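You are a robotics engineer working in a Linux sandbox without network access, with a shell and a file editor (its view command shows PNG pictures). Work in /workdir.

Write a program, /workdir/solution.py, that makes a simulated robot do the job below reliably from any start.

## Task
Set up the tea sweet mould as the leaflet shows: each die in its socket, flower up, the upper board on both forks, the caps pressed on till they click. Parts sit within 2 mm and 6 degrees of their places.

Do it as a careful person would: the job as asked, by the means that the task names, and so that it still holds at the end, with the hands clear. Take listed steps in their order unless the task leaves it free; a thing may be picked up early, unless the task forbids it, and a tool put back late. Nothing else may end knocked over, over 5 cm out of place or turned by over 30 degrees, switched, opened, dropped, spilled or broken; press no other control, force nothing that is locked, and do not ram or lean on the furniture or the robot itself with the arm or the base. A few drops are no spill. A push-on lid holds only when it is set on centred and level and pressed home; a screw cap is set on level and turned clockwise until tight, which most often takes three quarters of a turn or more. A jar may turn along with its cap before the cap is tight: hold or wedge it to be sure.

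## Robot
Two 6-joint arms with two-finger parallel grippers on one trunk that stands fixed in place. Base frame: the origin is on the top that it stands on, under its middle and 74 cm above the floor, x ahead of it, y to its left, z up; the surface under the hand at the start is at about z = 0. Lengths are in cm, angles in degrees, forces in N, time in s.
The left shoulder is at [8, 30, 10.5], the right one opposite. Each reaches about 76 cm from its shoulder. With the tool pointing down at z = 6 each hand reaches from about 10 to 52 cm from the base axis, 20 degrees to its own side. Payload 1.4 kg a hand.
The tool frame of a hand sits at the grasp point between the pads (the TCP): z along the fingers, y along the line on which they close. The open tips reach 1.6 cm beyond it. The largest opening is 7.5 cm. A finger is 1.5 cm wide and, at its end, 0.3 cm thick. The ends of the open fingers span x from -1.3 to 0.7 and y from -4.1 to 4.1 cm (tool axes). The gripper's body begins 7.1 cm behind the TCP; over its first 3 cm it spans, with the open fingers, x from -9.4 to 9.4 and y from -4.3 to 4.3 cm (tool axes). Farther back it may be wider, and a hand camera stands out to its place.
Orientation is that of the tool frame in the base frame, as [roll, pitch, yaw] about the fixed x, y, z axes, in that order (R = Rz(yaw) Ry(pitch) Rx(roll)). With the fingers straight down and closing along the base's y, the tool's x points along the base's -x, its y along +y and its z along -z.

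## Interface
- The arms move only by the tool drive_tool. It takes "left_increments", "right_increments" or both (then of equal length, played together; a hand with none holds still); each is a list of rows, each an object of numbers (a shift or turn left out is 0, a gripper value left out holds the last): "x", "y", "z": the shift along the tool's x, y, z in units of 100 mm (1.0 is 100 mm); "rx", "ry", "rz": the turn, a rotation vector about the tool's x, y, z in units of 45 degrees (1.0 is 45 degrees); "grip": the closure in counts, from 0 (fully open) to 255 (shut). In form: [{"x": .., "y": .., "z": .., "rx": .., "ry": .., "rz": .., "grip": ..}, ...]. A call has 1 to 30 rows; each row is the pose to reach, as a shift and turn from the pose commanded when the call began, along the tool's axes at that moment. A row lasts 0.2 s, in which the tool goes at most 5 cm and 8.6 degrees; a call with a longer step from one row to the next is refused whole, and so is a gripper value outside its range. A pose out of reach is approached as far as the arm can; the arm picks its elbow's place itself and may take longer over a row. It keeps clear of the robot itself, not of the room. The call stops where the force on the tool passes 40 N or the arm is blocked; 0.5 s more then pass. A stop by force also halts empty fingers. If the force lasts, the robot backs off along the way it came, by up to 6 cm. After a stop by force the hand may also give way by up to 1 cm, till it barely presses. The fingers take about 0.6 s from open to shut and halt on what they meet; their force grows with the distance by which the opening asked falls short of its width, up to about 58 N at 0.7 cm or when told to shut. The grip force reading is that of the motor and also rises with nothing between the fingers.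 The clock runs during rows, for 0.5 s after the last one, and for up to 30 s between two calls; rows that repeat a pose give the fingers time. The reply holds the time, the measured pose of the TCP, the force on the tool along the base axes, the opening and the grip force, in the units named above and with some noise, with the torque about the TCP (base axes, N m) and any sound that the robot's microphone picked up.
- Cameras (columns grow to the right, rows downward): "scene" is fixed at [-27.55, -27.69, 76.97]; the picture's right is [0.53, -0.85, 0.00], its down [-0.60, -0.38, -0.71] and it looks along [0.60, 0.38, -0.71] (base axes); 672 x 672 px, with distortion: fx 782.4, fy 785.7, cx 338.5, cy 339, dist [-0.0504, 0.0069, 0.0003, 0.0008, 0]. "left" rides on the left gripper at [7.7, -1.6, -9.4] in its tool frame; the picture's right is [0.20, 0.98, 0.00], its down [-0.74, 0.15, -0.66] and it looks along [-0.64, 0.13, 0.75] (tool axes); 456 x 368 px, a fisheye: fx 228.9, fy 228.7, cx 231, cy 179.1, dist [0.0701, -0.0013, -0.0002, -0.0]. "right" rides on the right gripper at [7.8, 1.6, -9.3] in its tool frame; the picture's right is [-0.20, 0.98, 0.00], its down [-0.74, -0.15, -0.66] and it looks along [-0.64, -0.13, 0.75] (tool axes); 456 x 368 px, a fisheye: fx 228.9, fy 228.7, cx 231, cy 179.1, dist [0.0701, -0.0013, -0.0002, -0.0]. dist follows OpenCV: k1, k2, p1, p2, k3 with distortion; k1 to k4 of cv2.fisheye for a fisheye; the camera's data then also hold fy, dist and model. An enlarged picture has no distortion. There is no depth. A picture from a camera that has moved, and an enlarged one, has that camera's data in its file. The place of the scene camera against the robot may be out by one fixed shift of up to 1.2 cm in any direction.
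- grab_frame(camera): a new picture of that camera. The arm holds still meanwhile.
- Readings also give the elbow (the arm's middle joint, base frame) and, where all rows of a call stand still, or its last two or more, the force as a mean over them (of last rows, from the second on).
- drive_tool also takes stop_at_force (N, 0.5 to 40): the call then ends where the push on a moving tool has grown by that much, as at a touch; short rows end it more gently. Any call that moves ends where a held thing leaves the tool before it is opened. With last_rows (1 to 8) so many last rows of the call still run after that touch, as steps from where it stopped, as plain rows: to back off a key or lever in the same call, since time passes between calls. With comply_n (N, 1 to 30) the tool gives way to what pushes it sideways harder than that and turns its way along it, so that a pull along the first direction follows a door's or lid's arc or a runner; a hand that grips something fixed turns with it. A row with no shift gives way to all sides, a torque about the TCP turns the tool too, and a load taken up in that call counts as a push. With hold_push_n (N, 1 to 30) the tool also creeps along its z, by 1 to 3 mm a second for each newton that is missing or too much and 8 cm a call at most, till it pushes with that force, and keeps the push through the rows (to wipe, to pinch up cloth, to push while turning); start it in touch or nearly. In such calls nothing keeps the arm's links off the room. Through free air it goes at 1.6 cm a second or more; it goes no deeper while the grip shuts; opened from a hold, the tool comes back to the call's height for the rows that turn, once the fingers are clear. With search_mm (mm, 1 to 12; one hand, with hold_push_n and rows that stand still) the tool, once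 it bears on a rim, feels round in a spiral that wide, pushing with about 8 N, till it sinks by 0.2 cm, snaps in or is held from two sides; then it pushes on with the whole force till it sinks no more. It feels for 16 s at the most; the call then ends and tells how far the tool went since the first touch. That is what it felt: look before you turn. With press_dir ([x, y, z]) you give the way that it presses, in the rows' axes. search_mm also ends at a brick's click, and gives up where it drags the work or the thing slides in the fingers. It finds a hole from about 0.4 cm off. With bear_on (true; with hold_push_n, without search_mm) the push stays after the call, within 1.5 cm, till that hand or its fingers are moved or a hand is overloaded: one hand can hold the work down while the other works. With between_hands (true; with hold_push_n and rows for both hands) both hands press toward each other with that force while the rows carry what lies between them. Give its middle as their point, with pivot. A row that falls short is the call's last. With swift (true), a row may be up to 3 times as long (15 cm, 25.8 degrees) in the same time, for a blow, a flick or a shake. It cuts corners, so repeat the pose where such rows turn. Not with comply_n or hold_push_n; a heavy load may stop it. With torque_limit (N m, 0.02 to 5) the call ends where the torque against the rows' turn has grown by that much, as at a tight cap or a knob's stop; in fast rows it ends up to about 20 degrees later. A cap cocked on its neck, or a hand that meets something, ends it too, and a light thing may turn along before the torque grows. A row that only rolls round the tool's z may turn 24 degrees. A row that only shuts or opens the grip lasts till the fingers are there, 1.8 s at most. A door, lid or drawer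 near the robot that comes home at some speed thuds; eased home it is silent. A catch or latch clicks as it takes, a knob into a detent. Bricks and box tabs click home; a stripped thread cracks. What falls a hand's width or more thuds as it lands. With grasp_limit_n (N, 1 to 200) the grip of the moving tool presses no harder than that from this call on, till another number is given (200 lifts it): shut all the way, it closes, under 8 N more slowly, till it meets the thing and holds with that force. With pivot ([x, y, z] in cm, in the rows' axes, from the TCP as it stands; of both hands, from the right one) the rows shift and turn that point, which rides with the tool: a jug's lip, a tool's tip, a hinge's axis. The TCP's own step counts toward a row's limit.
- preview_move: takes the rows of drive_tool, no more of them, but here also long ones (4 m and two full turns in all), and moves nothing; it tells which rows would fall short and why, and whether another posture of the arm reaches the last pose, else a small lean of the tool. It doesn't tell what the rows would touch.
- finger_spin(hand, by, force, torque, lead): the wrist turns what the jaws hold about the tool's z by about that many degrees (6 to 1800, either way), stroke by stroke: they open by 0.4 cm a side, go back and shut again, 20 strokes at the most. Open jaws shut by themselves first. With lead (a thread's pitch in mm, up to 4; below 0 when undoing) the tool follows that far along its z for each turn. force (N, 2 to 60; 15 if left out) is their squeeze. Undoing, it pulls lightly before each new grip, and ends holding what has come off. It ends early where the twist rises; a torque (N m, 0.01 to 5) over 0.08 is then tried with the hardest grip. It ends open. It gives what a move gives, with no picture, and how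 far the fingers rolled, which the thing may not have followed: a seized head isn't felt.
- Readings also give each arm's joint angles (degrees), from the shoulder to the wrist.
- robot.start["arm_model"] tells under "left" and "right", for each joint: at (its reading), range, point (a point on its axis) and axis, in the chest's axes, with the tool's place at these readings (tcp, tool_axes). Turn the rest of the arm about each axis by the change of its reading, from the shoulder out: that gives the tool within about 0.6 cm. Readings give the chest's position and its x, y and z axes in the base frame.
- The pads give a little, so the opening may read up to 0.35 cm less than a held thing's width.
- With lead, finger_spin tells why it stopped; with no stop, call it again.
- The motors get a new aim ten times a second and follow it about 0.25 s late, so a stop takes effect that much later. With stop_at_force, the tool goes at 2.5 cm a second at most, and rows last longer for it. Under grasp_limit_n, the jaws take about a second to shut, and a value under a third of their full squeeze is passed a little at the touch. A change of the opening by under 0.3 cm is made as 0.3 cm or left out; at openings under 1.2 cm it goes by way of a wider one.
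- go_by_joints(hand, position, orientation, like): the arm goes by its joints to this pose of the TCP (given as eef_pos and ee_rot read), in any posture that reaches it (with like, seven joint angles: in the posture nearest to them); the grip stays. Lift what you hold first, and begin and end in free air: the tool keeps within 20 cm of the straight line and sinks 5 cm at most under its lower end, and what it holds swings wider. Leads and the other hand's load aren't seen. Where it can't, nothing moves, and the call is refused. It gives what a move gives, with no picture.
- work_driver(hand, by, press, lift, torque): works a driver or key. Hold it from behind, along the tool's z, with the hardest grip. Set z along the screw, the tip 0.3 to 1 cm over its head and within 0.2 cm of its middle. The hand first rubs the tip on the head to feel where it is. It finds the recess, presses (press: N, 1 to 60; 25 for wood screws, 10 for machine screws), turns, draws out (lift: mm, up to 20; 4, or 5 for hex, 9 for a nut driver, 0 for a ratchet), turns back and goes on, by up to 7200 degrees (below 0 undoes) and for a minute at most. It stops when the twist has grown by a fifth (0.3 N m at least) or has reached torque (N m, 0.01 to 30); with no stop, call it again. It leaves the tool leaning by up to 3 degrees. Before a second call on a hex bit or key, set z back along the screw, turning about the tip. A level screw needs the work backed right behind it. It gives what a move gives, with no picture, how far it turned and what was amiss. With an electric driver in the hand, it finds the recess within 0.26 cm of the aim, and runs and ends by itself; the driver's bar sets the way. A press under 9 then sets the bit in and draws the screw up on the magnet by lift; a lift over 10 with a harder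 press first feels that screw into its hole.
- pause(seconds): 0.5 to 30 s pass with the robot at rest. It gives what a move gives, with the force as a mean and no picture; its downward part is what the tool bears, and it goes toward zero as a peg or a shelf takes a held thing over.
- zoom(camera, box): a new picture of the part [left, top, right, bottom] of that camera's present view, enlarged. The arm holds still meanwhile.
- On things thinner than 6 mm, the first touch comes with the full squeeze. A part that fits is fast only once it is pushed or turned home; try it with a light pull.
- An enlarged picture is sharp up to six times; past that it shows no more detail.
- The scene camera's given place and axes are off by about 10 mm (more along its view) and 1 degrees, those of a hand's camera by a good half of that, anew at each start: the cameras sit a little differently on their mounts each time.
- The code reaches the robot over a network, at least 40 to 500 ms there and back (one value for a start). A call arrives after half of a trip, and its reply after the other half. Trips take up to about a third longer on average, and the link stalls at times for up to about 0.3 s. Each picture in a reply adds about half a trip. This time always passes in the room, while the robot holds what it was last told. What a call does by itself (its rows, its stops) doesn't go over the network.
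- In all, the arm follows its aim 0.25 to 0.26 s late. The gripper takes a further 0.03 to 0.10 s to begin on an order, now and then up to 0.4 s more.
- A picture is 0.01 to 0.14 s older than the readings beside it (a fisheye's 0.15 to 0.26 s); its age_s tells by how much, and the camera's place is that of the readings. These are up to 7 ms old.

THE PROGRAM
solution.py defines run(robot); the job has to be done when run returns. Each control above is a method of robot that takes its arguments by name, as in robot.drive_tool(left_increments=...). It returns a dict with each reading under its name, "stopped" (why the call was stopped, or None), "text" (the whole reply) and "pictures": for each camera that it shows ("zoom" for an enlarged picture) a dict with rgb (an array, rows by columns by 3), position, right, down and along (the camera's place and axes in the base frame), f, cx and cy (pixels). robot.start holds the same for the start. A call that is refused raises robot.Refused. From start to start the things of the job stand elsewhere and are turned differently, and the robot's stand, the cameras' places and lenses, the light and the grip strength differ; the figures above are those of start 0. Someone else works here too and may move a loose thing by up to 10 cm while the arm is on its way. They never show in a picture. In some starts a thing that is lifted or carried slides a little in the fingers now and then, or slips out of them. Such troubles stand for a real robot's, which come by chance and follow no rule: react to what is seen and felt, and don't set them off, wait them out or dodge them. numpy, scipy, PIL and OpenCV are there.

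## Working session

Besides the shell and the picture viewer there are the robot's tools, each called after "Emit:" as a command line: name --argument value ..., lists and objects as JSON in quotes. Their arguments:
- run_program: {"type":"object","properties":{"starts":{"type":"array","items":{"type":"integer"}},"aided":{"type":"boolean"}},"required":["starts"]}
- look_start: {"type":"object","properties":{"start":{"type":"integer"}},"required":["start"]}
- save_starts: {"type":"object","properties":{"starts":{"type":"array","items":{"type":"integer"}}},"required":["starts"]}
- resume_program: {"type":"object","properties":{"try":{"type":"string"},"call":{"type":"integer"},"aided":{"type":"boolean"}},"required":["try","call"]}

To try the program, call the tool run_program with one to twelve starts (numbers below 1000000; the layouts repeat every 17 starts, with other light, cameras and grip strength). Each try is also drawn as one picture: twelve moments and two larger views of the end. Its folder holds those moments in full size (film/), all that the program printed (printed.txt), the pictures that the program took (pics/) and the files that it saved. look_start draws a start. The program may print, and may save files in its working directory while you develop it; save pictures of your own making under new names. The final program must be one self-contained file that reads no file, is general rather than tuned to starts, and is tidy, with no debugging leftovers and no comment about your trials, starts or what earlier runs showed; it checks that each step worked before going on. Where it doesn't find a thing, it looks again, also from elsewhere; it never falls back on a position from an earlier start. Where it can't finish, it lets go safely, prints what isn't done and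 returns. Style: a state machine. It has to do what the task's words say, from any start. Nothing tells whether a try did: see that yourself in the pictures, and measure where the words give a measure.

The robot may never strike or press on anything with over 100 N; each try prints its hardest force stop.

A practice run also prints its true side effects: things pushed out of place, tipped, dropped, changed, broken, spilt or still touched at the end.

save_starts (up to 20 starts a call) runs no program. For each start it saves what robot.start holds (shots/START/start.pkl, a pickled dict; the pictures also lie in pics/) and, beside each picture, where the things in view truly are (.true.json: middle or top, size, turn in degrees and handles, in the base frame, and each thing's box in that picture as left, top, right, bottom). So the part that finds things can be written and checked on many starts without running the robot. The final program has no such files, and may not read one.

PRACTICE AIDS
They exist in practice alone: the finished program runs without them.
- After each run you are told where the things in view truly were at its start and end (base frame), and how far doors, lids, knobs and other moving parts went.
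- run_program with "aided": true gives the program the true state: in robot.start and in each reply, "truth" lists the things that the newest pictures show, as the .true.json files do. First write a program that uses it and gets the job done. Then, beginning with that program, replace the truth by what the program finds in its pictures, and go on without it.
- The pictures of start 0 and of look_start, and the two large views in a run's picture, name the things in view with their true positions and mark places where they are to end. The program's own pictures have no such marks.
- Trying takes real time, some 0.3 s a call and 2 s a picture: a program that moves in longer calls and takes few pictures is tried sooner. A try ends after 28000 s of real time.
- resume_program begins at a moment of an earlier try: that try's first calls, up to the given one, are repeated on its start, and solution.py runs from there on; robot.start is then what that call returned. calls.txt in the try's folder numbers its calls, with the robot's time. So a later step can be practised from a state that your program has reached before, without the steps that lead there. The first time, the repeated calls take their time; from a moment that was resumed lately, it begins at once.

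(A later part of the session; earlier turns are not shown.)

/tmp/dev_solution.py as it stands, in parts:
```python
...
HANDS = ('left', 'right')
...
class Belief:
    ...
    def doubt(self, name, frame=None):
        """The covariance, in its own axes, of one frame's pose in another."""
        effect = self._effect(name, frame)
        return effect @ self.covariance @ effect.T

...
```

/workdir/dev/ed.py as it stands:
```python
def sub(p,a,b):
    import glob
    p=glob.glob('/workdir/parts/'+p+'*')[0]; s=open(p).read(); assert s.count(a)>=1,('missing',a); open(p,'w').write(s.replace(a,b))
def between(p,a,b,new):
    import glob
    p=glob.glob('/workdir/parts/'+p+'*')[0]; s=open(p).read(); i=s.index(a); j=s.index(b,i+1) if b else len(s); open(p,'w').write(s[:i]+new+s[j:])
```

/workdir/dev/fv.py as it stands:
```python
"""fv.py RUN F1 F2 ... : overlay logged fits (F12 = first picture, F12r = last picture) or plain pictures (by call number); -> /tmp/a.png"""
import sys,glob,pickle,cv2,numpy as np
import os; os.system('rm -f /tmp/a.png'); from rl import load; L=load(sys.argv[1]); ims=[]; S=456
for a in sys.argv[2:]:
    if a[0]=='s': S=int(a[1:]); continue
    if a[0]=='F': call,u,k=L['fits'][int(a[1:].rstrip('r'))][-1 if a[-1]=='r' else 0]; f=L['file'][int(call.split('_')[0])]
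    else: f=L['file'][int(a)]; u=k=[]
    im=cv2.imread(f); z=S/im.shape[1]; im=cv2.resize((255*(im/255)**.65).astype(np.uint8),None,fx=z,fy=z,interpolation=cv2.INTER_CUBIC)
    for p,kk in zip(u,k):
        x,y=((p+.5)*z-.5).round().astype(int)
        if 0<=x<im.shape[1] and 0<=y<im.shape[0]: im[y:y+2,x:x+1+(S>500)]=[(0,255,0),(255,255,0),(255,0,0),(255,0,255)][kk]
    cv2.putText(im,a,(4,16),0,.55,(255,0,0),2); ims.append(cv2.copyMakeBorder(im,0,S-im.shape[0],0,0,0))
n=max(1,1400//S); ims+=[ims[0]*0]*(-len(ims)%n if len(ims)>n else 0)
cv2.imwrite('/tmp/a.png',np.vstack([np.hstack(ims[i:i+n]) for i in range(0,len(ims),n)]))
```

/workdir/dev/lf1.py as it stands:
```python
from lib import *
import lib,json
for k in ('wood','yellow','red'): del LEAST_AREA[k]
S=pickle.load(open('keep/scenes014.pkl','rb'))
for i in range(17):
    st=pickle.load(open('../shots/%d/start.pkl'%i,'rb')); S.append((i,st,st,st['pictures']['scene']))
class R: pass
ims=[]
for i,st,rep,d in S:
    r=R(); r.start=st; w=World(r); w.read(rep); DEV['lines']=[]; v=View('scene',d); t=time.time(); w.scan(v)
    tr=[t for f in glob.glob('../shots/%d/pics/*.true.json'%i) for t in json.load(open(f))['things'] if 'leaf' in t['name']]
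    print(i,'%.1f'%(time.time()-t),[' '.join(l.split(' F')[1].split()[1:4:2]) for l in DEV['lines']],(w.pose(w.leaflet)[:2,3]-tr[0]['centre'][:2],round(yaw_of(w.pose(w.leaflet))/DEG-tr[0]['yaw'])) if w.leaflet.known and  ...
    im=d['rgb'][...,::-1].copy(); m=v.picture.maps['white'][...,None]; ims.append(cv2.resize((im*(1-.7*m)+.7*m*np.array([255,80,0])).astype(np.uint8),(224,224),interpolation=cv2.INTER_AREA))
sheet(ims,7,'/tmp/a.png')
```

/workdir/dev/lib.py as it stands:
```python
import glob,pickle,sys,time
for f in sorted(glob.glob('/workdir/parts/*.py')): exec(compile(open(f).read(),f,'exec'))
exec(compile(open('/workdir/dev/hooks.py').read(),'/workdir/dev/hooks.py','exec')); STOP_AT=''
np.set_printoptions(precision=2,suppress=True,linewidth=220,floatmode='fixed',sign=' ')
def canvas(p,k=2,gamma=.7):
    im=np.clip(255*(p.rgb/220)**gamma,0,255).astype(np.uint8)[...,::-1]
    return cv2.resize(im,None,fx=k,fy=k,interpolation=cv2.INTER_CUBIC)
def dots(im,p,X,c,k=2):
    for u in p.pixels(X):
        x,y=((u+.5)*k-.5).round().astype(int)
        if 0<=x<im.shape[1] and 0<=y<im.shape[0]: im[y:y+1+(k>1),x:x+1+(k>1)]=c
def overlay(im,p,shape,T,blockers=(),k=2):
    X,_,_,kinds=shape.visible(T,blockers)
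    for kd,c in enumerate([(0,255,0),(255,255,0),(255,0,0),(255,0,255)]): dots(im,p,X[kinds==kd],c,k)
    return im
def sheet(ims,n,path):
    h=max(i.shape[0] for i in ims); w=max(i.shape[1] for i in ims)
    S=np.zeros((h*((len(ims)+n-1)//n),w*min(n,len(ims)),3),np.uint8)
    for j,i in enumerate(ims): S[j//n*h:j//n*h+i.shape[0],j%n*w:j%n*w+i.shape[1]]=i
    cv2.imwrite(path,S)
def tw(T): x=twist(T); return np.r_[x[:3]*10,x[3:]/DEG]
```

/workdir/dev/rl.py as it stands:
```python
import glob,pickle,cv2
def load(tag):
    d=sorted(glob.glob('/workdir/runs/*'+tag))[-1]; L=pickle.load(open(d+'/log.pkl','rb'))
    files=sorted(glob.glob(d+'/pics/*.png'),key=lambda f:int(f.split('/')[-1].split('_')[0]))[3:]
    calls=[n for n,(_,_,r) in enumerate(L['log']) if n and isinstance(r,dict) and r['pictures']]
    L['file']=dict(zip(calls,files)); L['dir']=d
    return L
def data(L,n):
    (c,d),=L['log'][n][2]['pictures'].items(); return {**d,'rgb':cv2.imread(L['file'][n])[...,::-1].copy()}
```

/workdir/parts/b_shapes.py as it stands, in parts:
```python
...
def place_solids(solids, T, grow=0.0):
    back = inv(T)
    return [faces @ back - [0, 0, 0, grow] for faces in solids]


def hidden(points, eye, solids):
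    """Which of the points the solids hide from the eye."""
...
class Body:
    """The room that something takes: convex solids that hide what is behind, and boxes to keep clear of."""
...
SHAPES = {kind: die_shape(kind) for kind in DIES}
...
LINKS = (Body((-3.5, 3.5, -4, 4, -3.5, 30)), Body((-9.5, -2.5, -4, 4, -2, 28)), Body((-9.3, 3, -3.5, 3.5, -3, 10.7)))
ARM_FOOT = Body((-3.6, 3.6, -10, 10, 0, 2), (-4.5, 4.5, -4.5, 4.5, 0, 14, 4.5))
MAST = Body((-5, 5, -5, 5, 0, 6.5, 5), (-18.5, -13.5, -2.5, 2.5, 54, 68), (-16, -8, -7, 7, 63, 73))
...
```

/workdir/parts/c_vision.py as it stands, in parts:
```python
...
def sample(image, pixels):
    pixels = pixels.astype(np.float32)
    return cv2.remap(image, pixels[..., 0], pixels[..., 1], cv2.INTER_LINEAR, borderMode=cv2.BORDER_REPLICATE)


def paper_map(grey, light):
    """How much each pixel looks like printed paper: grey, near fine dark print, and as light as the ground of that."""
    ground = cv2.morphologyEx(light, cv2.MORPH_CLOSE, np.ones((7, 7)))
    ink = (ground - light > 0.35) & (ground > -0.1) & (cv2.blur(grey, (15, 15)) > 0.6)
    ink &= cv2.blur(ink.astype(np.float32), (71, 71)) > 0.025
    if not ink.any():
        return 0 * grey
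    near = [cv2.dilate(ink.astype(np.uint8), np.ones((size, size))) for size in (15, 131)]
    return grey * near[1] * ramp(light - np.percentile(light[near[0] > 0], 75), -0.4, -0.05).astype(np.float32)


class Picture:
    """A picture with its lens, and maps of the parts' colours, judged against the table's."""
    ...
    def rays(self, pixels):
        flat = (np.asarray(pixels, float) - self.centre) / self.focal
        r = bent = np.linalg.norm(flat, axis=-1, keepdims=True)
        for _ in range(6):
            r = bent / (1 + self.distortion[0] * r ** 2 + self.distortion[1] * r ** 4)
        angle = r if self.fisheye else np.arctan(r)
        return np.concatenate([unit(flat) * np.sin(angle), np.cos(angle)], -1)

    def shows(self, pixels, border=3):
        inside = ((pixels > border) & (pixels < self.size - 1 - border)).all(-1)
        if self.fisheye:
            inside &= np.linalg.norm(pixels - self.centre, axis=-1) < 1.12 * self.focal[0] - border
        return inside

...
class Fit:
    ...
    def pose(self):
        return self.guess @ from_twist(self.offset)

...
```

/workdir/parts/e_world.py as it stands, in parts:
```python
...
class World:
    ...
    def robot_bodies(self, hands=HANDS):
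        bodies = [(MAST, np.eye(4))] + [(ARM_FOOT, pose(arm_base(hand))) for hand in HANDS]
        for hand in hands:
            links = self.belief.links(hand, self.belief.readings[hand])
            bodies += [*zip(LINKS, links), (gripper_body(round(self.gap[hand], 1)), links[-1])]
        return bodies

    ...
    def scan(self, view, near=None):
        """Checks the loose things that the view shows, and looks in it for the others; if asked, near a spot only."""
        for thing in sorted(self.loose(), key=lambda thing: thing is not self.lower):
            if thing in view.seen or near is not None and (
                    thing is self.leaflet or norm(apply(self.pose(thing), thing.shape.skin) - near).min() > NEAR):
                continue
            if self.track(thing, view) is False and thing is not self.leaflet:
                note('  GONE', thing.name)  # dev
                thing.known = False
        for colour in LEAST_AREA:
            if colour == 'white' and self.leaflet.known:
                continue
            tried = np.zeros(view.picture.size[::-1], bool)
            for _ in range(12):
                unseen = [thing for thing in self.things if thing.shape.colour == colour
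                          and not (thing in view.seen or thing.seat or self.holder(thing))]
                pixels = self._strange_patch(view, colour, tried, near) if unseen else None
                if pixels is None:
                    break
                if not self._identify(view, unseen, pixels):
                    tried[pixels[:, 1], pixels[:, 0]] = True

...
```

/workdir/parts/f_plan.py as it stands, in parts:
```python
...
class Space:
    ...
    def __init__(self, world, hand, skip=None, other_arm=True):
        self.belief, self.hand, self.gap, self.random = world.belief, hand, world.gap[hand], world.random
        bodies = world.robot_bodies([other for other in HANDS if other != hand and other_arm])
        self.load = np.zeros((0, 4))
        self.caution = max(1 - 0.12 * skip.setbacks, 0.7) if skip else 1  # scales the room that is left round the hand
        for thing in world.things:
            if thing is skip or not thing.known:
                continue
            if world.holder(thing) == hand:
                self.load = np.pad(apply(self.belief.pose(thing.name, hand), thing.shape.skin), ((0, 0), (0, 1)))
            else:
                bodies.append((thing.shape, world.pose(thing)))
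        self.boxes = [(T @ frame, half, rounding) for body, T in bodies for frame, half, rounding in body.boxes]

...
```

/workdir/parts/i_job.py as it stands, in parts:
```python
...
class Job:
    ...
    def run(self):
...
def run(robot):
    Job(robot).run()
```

View /tmp/a.png

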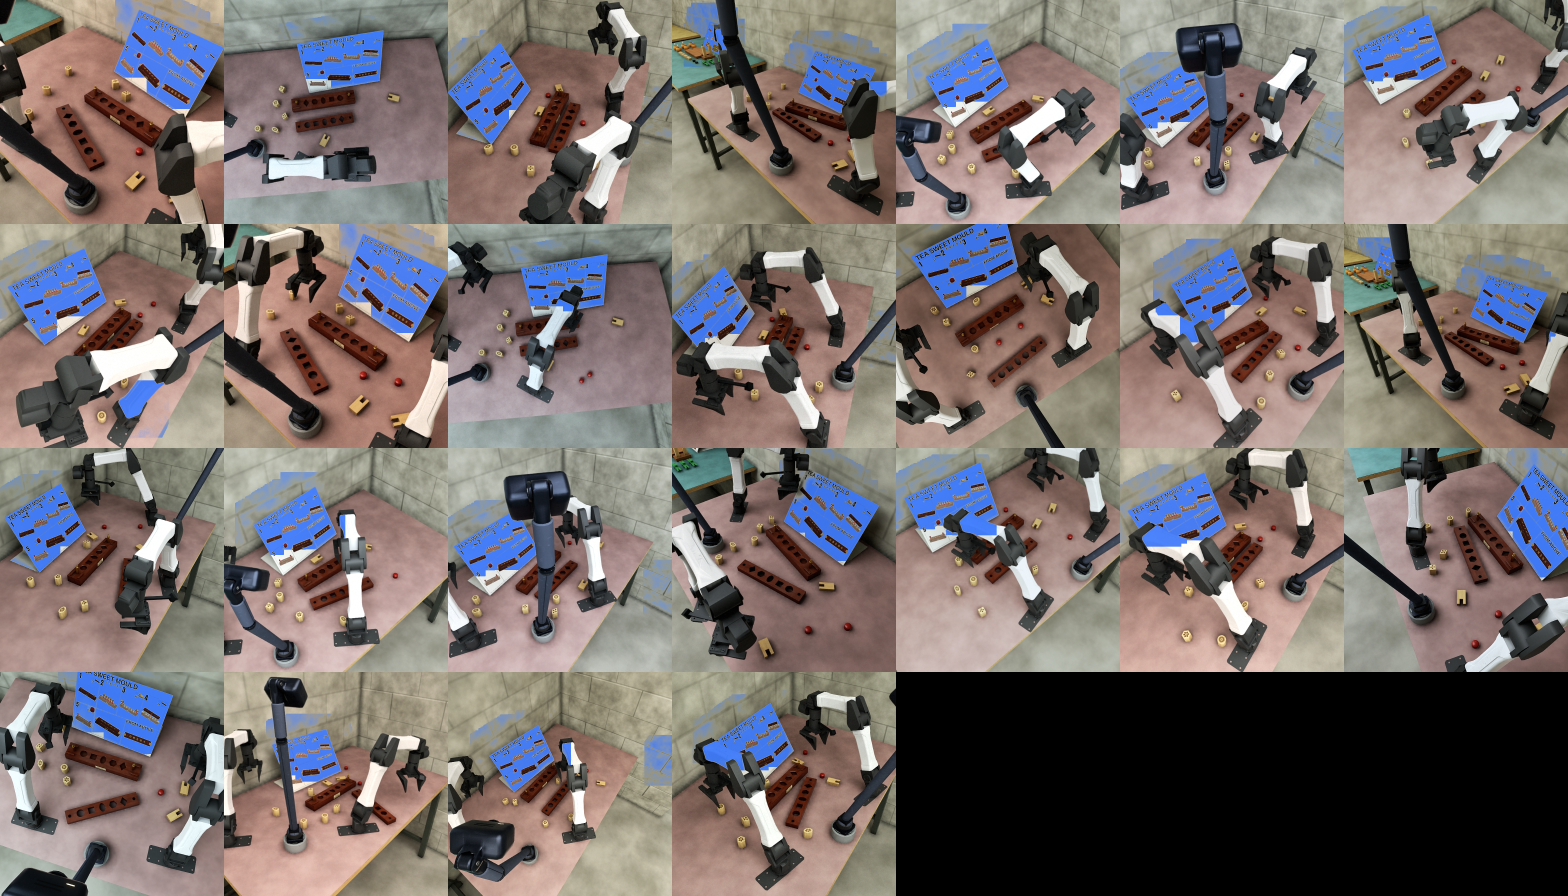

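```bash
cd /workdir/dev && python - <<'EOF'
from ed import *
sub('c',"(15, 131)","(15, 221)")
sub('e',"""            if colour == 'white' and self.leaflet.known:
                continue""","""            if (colour == 'white') == self.leaflet.known:
                continue""")
sub('f',"""        bodies = world.robot_bodies([other for other in HANDS if other != hand and other_arm])
""","""        bodies = [(*pair, 0) for pair in world.robot_bodies([other for other in HANDS if other != hand and other_arm])]
        if not world.leaflet.known:
            bodies.append((LEAFLET_ROOM, np.eye(4), 0))
""")
sub('f',"""                bodies.append((thing.shape, world.pose(thing)))
        self.boxes = [(T @ frame, half, rounding) for body, T in bodies for frame, half, rounding in body.boxes]""",
"""                doubt = math.sqrt(self.belief.doubt(thing.name, hand).diagonal()[:3].max())
                bodies.append((thing.shape, world.pose(thing), np.clip(1.5 * doubt - 0.8, 0, 3)))
        self.boxes = [(T @ frame, half + margin, rounding + margin)
                      for body, T, margin in bodies for frame, half, rounding in body.boxes]""")
sub('b',"ARM_FOOT = Body","LEAFLET_ROOM = Body((28, 95, -60, 60, 0, 27))  # where the leaflet may stand\nARM_FOOT = Body")
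EOF
python lf1.py | cut -c1-30 | tr '\n' ' '; cd ..; echo; ./n 8 | grep -vE 'nudge|STATE|travel|track|first|grasp err|align' | awk '$1>300' | cut -c1-130 | head -64
```

```text
0 0.5 ['q0.98 e130'] (array([- 1 0.5 ['q0.96 e144'] (array([- 2 0.5 ['q0.97 e142'] (array([  5 0.5 ['q0.96 e102'] (array([  7 0.5 ['q0.91 e131'] (array([  8 0.5 ['q0.81 e70'] (array([-2 10 0.5 ['q0.90 e144'] (array([ 11 0.5 ['q0.98 e144'] (array([ 0 0.5 ['q0.98 e142'] (array([- 1 0.5 ['q0.96 e115'] (array([- 2 0.5 ['q0.83 e86'] (array([ 0 3 0.5 ['q0.98 e113'] (array([  4 0.5 ['q0.97 e111'] (array([- 5 0.4 ['q0.95 e144'] (array([  6 0.5 ['q0.98 e144'] (array([- 7 0.5 ['q0.91 e122'] (array([  8 0.5 ['q0.90 e88'] (array([-2 9 0.5 ['q0.94 e124'] (array([- 10 0.6 ['q0.93 e109'] (array([ 11 0.5 ['q0.97 e82'] (array([- 12 0.6 ['q0.97 e110'] True 13 0.6 ['q0.98 e111'] (array([ 14 0.5 ['q0.97 e94'] (array([- 15 0.5 ['q0.95 e136'] (array([ 16 0.5 ['q0.96 e98'] (array([- 
303 522s gap 6.09 6.20
306 525s in hand [0.3 -0.3 -1.0 0.5 -0.7 0.5]
320 553s   MOVED lower board 24.21
326 561s   MOVED lower board 20.63
332 570s   MOVED lower board 22.41
338 578s   MOVED lower board 24.63
341 583s   MOVED lower board 16.10
341 583s INSERTED fork by the diamond die [20.5 3.5 6.7 1.3 -1.0 -0.5]
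344 590s WIGGLED fork by the diamond die [20.4 4.1 4.5 1.4 -1.2 -0.6]
351 600s   MOVED lower board 21.54
357 608s   MOVED lower board 23.24
363 616s   MOVED lower board 24.91
369 625s   MOVED lower board 26.54
372 629s   MOVED lower board 15.54
372 629s INSERTED fork by the diamond die [20.4 3.6 7.8 2.0 -1.9 -0.6]
375 636s   MOVED lower board 5.20
375 636s WIGGLED fork by the diamond die [20.5 3.4 5.4 1.4 -1.3 -0.9]
381 645s   MOVED lower board 24.00
387 653s   MOVED lower board 22.82
393 662s   MOVED lower board 21.55
402 677s INSERTED fork by the diamond die [19.1 1.5 8.4 0.9 -2.6 -2.0]
405 684s WIGGLED fork by the diamond die [19.1 1.7 7.9 1.1 -2.7 -1.6]
412 694s   MOVED lower board 4.86
427 714s   MOVED lower board 4.58
448 744s INSERTED fork by the diamond die [0.3 0.4 -0.3 0.7 0.2 0.5]
452 750s JUDGED fork by the diamond die True True [0.2 0.5 -0.0 1.0 -0.3 1.4]
459 766s JUDGED round die True True [0.1 -0.1 0.7 -0.1 0.1 0.1]
460 766s JUDGED square die True True [-0.3 0.0 0.9 -0.2 0.1 -0.0]
461 766s JUDGED oval die True True [-0.1 0.0 0.9 -0.3 0.0 0.5]
461 766s JUDGED fork by the round die None True [0.3 -0.4 -0.2 -0.2 0.8 0.1]
461 766s JUDGED cap by the round die None False [-94.6 -7.7 -36.7 -89.9 0.0 -0.2]
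468 788s JUDGED oval die True True [-0.2 -0.1 0.9 -0.1 0.1 0.5]
469 788s JUDGED hexagonal die True True [-0.2 -0.1 0.6 0.1 0.2 -0.0]
470 788s JUDGED diamond die True True [-0.2 0.0 0.7 -0.1 0.1 0.1]
471 788s JUDGED fork by the diamond die True True [0.2 0.4 -0.0 1.0 -0.4 1.4]
471 788s PLAN cap 2 left inf cap by the diamond die 90.04
471 788s PLAN upper board left 1.28 upper board 15.03
479 818s identify cap left rival 0 [28.5 -8.4 0.0] 0.00 0.00 F252 q0.76 p0.00 e4 s16 [-1.2 2.6 -0.1 -0.0 0.0 5.5]
480 818s identify cap left rival 0 [24.2 -14.3 0.0] 0.00 0.00 F253 q0.00 p0.00 e0 s0 [0.0 0.0 0.0 0.0 0.0 0.0]
489 833s gap 5.59 5.60
492 836s   MOVED upper board 6.77
492 836s in hand [4.9 0.1 12.1 0.1 -0.7 -0.2]
513 864s INSERTED upper board [1.4 -0.2 -0.0 -0.1 -0.3 0.2]
517 870s JUDGED upper board True True [1.3 -0.3 -0.1 -0.2 -0.1 0.1]
520 874s JUDGED upper board True True [0.5 -0.7 0.1 -0.2 0.0 -0.1]
520 874s JUDGED fork by the round die None True [0.3 -0.3 -0.2 -0.2 0.8 0.1]
520 874s JUDGED cap by the round die None False [-94.6 -7.7 -36.7 -89.9 0.0 -0.2]
524 886s   MOVED upper board 5.91
524 886s JUDGED upper board True True [1.4 -2.9 -1.4 -0.4 -0.1 -0.1]
525 886s   MOVED fork 2 7.68
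525 886s JUDGED fork by the diamond die True False [1.2 -2.7 -1.3 -0.2 -0.1 1.3]
525 886s PLAN upper board left 6.36 table 5.02
539 916s gap 5.59 5.60
542 919s in hand [-0.4 0.0 -0.1 0.0 0.0 0.2]
542 919s SETBACK no way is free
544 931s SETBACK no way is free
545 941s SETBACK no way is free
546 950s SETBACK no way is free
547 960s SETBACK no way is free
548 969s SETBACK no way is free
549 980s SETBACK no way is free
550 989s SETBACK no way is free
551 999s SETBACK no way is free
552 1009s SETBACK no way is free
```

```bash
cd /workdir; for a in "10 48[12]" "11 48[23]" "1 5(09|10|68)"; do set -- $a; ./n $1 | grep -E "^$2 " | grep -E 'lower|STATE' | cut -c1-120; done; ./n 8 | grep -E '^52[0-4] .*lower' | cut -c1-120; for i in 2 7 10 11; do echo; ./n $i | grep -E 'track lower|PLAN' | awk '/PLAN/{printf "\n%s ", $4} /track/{printf "%s/%s ", substr($9,4), substr($11,2)}' | tail -5; done
```

```text
482 655s   first lower board right F263 q0.41 p0.00 e78 s26 [1.9 -0.8 -1.2 -0.0 -0.3 -0.2]
482 655s track lower board right 2.65 F264 q0.41 p0.00 e78 s26 [1.9 -0.7 -2.2 0.0 -0.0 -0.2]
482 655s SETBACK the lower board has moved
482 655s STATE recover
482 655s STATE inspect
483 626s SETBACK the lower board has moved
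483 626s STATE recover
510 761s   first lower board left F278 q0.47 p0.00 e84 s28 [-0.1 -0.1 3.0 0.1 -0.6 0.3]
510 761s track lower board left 3.71 F279 q0.46 p0.00 e84 s28 [-0.1 -0.1 3.0 0.1 -0.6 0.3]
510 761s SETBACK the lower board has moved
510 761s STATE recover
510 761s STATE inspect
568 844s   first lower board left F313 q0.30 p0.00 e115 s19 [1.1 -0.8 -0.2 -0.0 0.0 0.3]
568 844s track lower board left 2.47 F314 q0.30 p0.00 e115 s19 [1.2 -0.8 -0.1 -0.0 0.0 0.3]
568 844s SETBACK the lower board has moved
568 844s STATE recover
568 844s STATE inspect
520 874s track lower board left 2.71 F264 q0.92 p0.00 e42 s27 [0.3 2.0 -0.7 0.5 -0.3 0.2]
524 886s track lower board right 3.57 F266 q0.84 p0.00 e38 s18 [-0.6 1.8 1.0 0.6 0.9 0.3]

fork 81/49 
fork 66/19 24/18 29/19 31/27 35/28 61/26 76/72 62/96 
upper 67/55 65/32 
cap 65/50 81/40 79/38 77/37 80/40 
cap 93/16 94/17 94/17 95/16 95/18 87/25 
fork 89/16 88/16 89/16 89/23 88/24 94/21 75/59 77/67 
upper 85/45 94/45 96/27 
cap 93/41 95/39 91/38 93/41 
cap 71/48 96/42 93/41 
cap 93/32 87/48 
fork 
fork 70/33 83/22 85/21 91/31 95/29 75/50 70/79 82/70 
upper 85/46 41/78 93/28 80/46 
cap 93/39 94/37 88/36 93/39 
cap 77/41 74/44 83/45 78/43 80/30 95/31 
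round 90/51 94/51 85/47 90/54 74/114 74/103 
fork 67/16 60/17 68/23 72/23 73/25 76/69 84/82 
upper 83/50 62/37 92/24 
cap 78/48 85/47 84/46 83/49 
cap 78/43 73/43 68/48 75/42 71/48 94/18 
```

```bash
cd /workdir; ./n 11 | grep -E "^48[0-3] " | cut -c1-120; ./n 2 | grep 'track lower' | grep -E 'q0.[23]' | head -2 | cut -c1-100; cd dev; cat > mv.py <<'EOF'
"""mv.py [sSIZE] run:F12 run:F13r run:CALL ... overlays from several runs"""
import sys,subprocess,cv2,numpy as np,os
S=[a for a in sys.argv[1:] if ':' not in a] or ['s456']; ims=[]
for a in sys.argv[1:]:
    if ':' in a:
        r,f=a.split(':'); subprocess.run(['python','fv.py',r if 'start' in r else 'start'+r,S[0],f],check=True); ims.append(cv2.imread('/tmp/a.png')); os.remove('/tmp/a.png')
n=max(1,1400//int(S[0][1:])); ims+=[ims[0]*0]*(-len(ims)%n if len(ims)>n else 0)
cv2.imwrite('/tmp/a.png',np.vstack([np.hstack(ims[i:i+n]) for i in range(0,len(ims),n)]))
EOF
F=$(../n 2 | grep 'track lower' | grep -E 'q0.[23]' | head -1 | grep -oE 'F[0-9]+'); python mv.py s690 10:F264r 2:${F}r 8:F266r 1:F279r
```

```text
480 626s   first lower board left F260 q0.50 p0.00 e58 s28 [-0.2 -0.0 0.1 0.6 -0.0 0.3]
480 626s track lower board left 3.50 F261 q0.50 p0.00 e58 s28 [-0.3 -0.0 0.2 0.6 -0.0 0.3]
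480 626s track upper board left 1.34 F262 q0.67 p0.00 e83 s24 [-1.0 0.2 0.6 0.1 0.1 -0.1]
480 626s   first hexagonal die left F263 q0.02 p0.06 e16 s18 [0.2 0.3 -0.5 -0.5 0.6 -0.4]
480 626s track hexagonal die left 13.71 F264 q0.14 p0.19 e14 s17 [-10.7 -10.4 -0.0 2.9 0.2 1.8]
480 626s   GONE hexagonal die
480 626s   first diamond die left F265 q0.11 p0.36 e24 s16 [0.7 0.1 -1.5 -2.0 3.6 -5.0]
480 626s track diamond die left 13.98 F266 q0.43 p0.47 e18 s16 [14.4 8.5 -0.6 -0.5 -2.4 -2.2]
480 626s   GONE diamond die
480 626s track fork 1 left 2.25 F267 q0.91 p0.00 e23 s11 [0.6 -0.3 -0.9 -0.2 -0.4 -0.6]
480 626s   first fork 2 left F268 q0.59 p0.00 e19 s38 [-0.3 1.7 -0.4 0.5 1.1 -0.5]
480 626s track fork 2 left 4.39 F269 q0.58 p0.00 e19 s38 [-0.2 1.8 -0.3 0.7 1.2 -0.3]
481 626s identify lower left rival 0.16 [36.5 9.7 0.0] 85.42 0.00 F270 q0.55 p0.00 e47 s21 [17.1 3.9 -0.0 -2.5 0.5 0.5]
482 626s identify diamond left rival 0.37 [37.6 -18.4 1.2] 164.73 90.00 F271 q0.40 p0.00 e14 s23 [5.3 -5.4 0.9 -0.9 -2.7
483 626s identify cap left rival 0 [27.4 0.7 0.0] 0.00 0.00 F272 q0.00 p0.00 e0 s0 [0.0 0.0 0.0 0.0 0.0 0.0]
483 626s SETBACK the lower board has moved
483 626s STATE recover
350 581s track lower board right 1.61 F207 q0.24 p0.00 e18 s52 [-0.4 -0.7 1.0 -0.1 -0.1 -0.2]
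353 584s track lower board right 1.62 F210 q0.29 p0.00 e19 s52 [-0.6 -1.1 0.6 -0.2 -0.0 -0.2]
```

View /tmp/a.png

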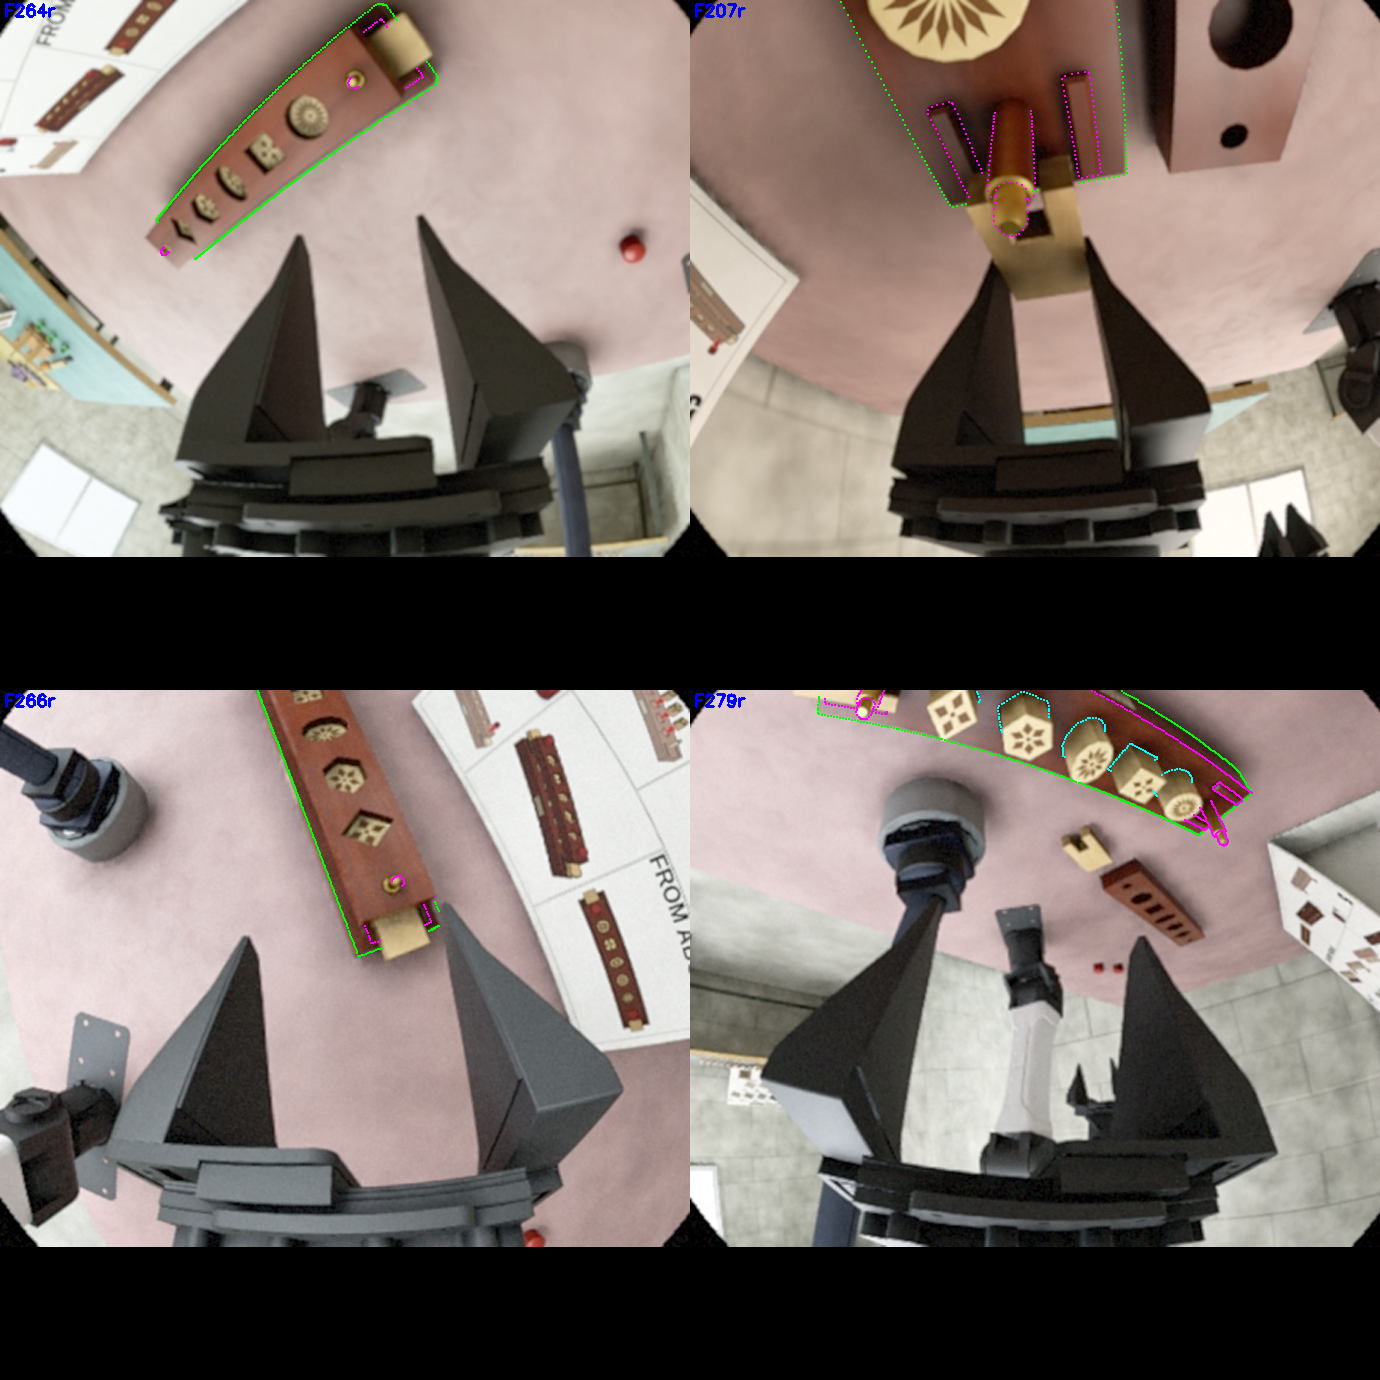

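```bash
cd /workdir; ./n 11 | grep -E 'PLAN|JUDGED|SETB|INSERTED|GONE|MOVED|REPLY' | awk '$1>200 && $1<480' | cut -c1-110; cd dev; python - <<'EOF'
from rl import *
import numpy as np
np.set_printoptions(precision=2,suppress=True,linewidth=200)
for s in (2,7):
  L=load('014_start%d'%s)
  for cam in ('left','right'):
    T={r['calls'][-1]:r['table'] for r in L['refit'] if r['calls'][-1].endswith(cam)}
    print(s,cam,np.percentile(np.array(list(T.values())),[0,10,50,90,100],axis=0).T.ravel())
EOF
```

```text
212 257s INSERTED hexagonal die [-0.3 0.2 1.1 0.2 -0.0 0.1]
216 262s JUDGED hexagonal die True True [-0.2 0.2 1.1 -0.0 -0.1 0.1]
216 262s PLAN round die left 9.87 table 24.98
222 275s SETBACK the round die is not where it was
231 289s JUDGED square die True True [-0.1 -0.6 0.8 -0.1 -0.1 0.1]
232 289s JUDGED oval die True True [-0.4 -0.7 1.0 -0.0 -0.2 0.2]
238 302s JUDGED oval die True True [-0.6 -0.8 1.1 0.0 -0.1 0.2]
239 302s JUDGED hexagonal die True True [-0.4 0.0 1.0 0.1 0.0 0.2]
240 302s JUDGED diamond die True True [0.1 -0.6 1.0 -0.1 -0.1 0.3]
240 302s PLAN round die left 4.34 round die 5.00
275 349s INSERTED round die [0.2 -0.7 1.3 0.2 -0.1 0.0]
279 353s JUDGED round die True True [0.2 -0.7 1.7 -0.1 -0.1 0.0]
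283 357s JUDGED round die True True [-0.1 -0.1 0.5 0.1 -0.1 0.1]
284 357s JUDGED square die True True [-0.2 -0.4 1.0 -0.0 0.1 0.1]
285 357s JUDGED oval die True True [-0.5 -0.6 0.9 0.1 -0.1 0.3]
290 367s JUDGED oval die True True [-0.5 -0.4 0.8 0.1 -0.1 0.2]
291 367s JUDGED hexagonal die True True [-0.2 0.2 0.8 0.1 0.2 0.2]
292 367s JUDGED diamond die True True [0.2 -0.7 1.2 -0.1 -0.1 0.2]
292 367s PLAN fork 2 left 1.21 fork by the round die 15.01
325 410s INSERTED fork by the round die [0.8 0.5 0.0 -0.3 -0.2 -0.1]
329 414s JUDGED fork by the round die True True [0.9 0.4 0.0 -0.3 0.3 -0.0]
329 414s PLAN fork 1 right 6.89 table 10.00
337 431s   GONE lower board
365 462s PLAN fork 1 left 1.11 fork by the diamond die 15.00
402 524s SETBACK the fork by the diamond die doesn't go in
426 556s JUDGED oval die True True [-0.3 -0.3 0.8 0.0 -0.1 0.3]
432 566s JUDGED oval die True True [-0.3 -0.3 0.6 -0.0 0.0 0.3]
437 569s   GONE lower board
453 592s   GONE square die
459 592s PLAN round die left 0.32 round die 5.00
2 left [0.26 0.27 0.29 0.29 0.29 0.08 0.08 0.09 0.1  0.1  4.62 4.63 4.74 4.84 4.89]
2 right [0.24 0.25 0.29 0.32 0.33 0.1  0.11 0.13 0.14 0.16 4.37 4.51 4.74 4.89 4.97]
7 left [0.22 0.22 0.23 0.23 0.24 0.06 0.06 0.06 0.06 0.06 4.69 4.72 4.76 4.83 4.84]
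7 right [0.18 0.21 0.23 0.24 0.24 0.04 0.05 0.05 0.06 0.07 4.6  4.75 4.87 4.95 5.04]
```

```bash
cd /workdir; ./n 11 | grep -E '^(337|33[89]|34[0-9]|437|43[89]|44[0-9]) .*lower' | cut -c1-125; ./n 11 | awk '$1>=376 && $1<=390' | grep -E 'nudge|align|in hand' | cut -c1-100; echo; ./n 1 | grep -E 'PLAN|JUDGED|SETB|INSERTED|WIGG|GONE|MOVED|REPLY' | awk '$1>270 && $1<400' | cut -c1-100 | tail -12; cd dev; python mv.py s690 11:$(../n 11 | grep -E '^337 .*track lower' | grep -oE 'F[0-9]+')r 11:$(../n 11 | awk '$1>=376 && $1<=390' | grep 'track fork' | tail -1 | grep -oE 'F[0-9]+')r
```

```text
337 431s   first lower board right F172 q0.49 p0.00 e94 s17 [-0.3 -1.3 -0.8 -0.3 -0.1 0.2]
337 431s track lower board right 1.94 F173 q0.49 p0.00 e94 s17 [-0.4 -1.3 -0.8 -0.3 -0.0 0.2]
337 431s   GONE lower board
437 569s   first lower board left F222 q0.47 p0.00 e82 s18 [-1.3 -1.2 -3.8 -1.4 0.3 0.0]
437 569s track lower board left 7.13 F223 q0.46 p0.00 e83 s18 [-1.5 -1.3 -4.3 -1.2 0.1 0.1]
437 569s   GONE lower board
438 569s identify lower left rival 0.25 [35.3 0.4 0.0] -97.63 0.00 F226 q0.47 p0.00 e82 s17 [-12.2 2.7 -3.7 1.6 -0.2 3.4]
443 580s identify lower scene rival 0.25 [36.5 0.8 -0.0] -97.63 0.00 F231 q0.67 p0.00 e77 s19 [-6.5 -9.8 -1.6 0.2 0.1 3.5]
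386 496s in hand [-1.8 0.2 -1.4 0.2 0.5 -0.0]

329 493s   MOVED lower board 23.96
333 498s   MOVED lower board 22.18
336 503s   MOVED lower board 16.03
336 503s INSERTED fork by the round die [20.8 -4.1 6.2 0.7 -1.2 -2.4]
339 510s WIGGLED fork by the round die [20.5 -3.8 6.2 0.7 -1.2 -2.7]
367 545s   MOVED lower board 24.97
373 554s   MOVED lower board 24.35
379 562s   MOVED lower board 25.05
385 570s   MOVED lower board 23.08
388 574s   MOVED lower board 16.36
388 574s INSERTED fork by the round die [20.8 -3.7 6.4 1.3 -1.3 -2.4]
391 581s WIGGLED fork by the round die [20.4 -3.9 6.5 1.3 -1.4 -3.0]
```

View /tmp/a.png

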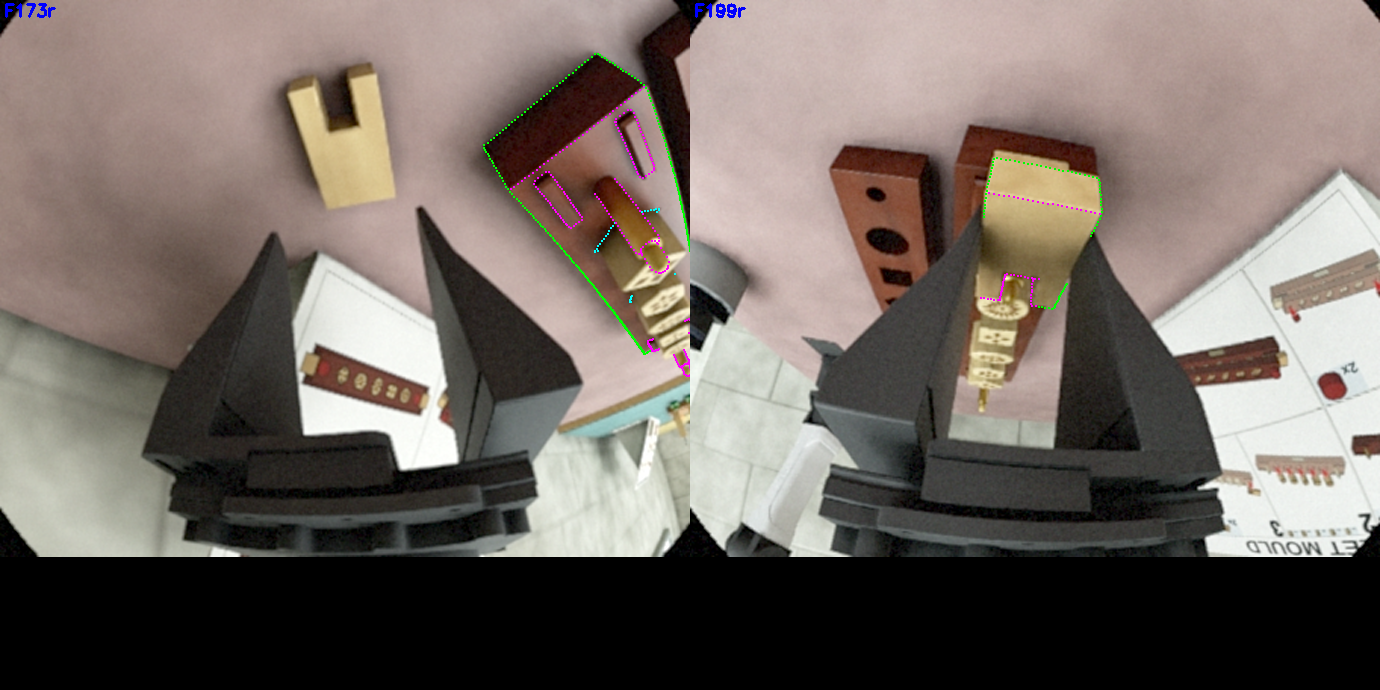

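```bash
cd /workdir/dev && cat > col2.py <<'EOF'
from lib import *
from rl import *
import collections
R=collections.defaultdict(list)
for s in (2,7,10,8):
    L=load('014_start%d'%s)
    for r in L['refit']:
        if r['kind'] not in('cap','upper','lower') or ' q0.9' not in r['line']: continue
        n=int(r['calls'][0].split('_')[0]); p=Picture(data(L,n),r['table']); sh=SHAPES[r['kind']]
        px=np.random.uniform(0,1,(3000,2))*(p.size-1); X=p.rays(px)*300
        m=hidden(X,np.zeros(3),place_solids(sh.solids[:1],r['pose'],-.1))&~hidden(X,np.zeros(3),r['blockers'])&p.shows(px)
        if m.sum()<30: continue
        l=np.log(sample(p.rgb,px[m][None])[0]+6); t=l[:,:2]-l[:,1:]-r['table'][:2]
        R[s,r['kind']=='cap'].append(np.percentile(t[:,0]-1.2*t[:,1],[10,30,50,90,99]))
for k,v in sorted(R.items()): print(k,len(v),'med',np.median(v,0),'min',np.min(v,0),'max',np.max(v,0))
EOF
python col2.py
```

```text
(2, False) 17 med [ 0.07  0.12  0.15  0.26  0.58] min [-0.21  0.04  0.09  0.16  0.17] max [ 0.24  0.27  0.55  0.85  1.05]
(2, True) 9 med [ 0.54  0.94  1.01  1.42  1.69] min [ 0.23  0.78  0.88  1.13  1.26] max [ 0.82  1.05  1.25  1.80  1.93]
(7, False) 28 med [ 0.04  0.09  0.13  0.34  0.58] min [-0.77 -0.04  0.03  0.10  0.16] max [ 0.17  0.23  0.31  0.65  0.90]
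(7, True) 15 med [ 0.74  0.94  1.04  1.36  1.53] min [ 0.57  0.88  0.92  1.02  1.06] max [ 0.92  1.16  1.34  1.59  1.69]
(8, False) 42 med [-0.02  0.08  0.11  0.26  0.74] min [-0.50  0.01  0.03  0.11  0.14] max [ 0.11  0.15  0.47  0.67  1.01]
(10, False) 28 med [ 0.06  0.10  0.12  0.24  0.45] min [-0.84 -0.07 -0.01  0.12  0.15] max [ 0.19  0.24  0.36  0.74  0.88]
(10, True) 8 med [ 0.77  0.98  1.03  1.37  1.52] min [ 0.56  0.89  0.97  1.12  1.20] max [ 0.89  1.15  1.29  1.51  1.78]
```

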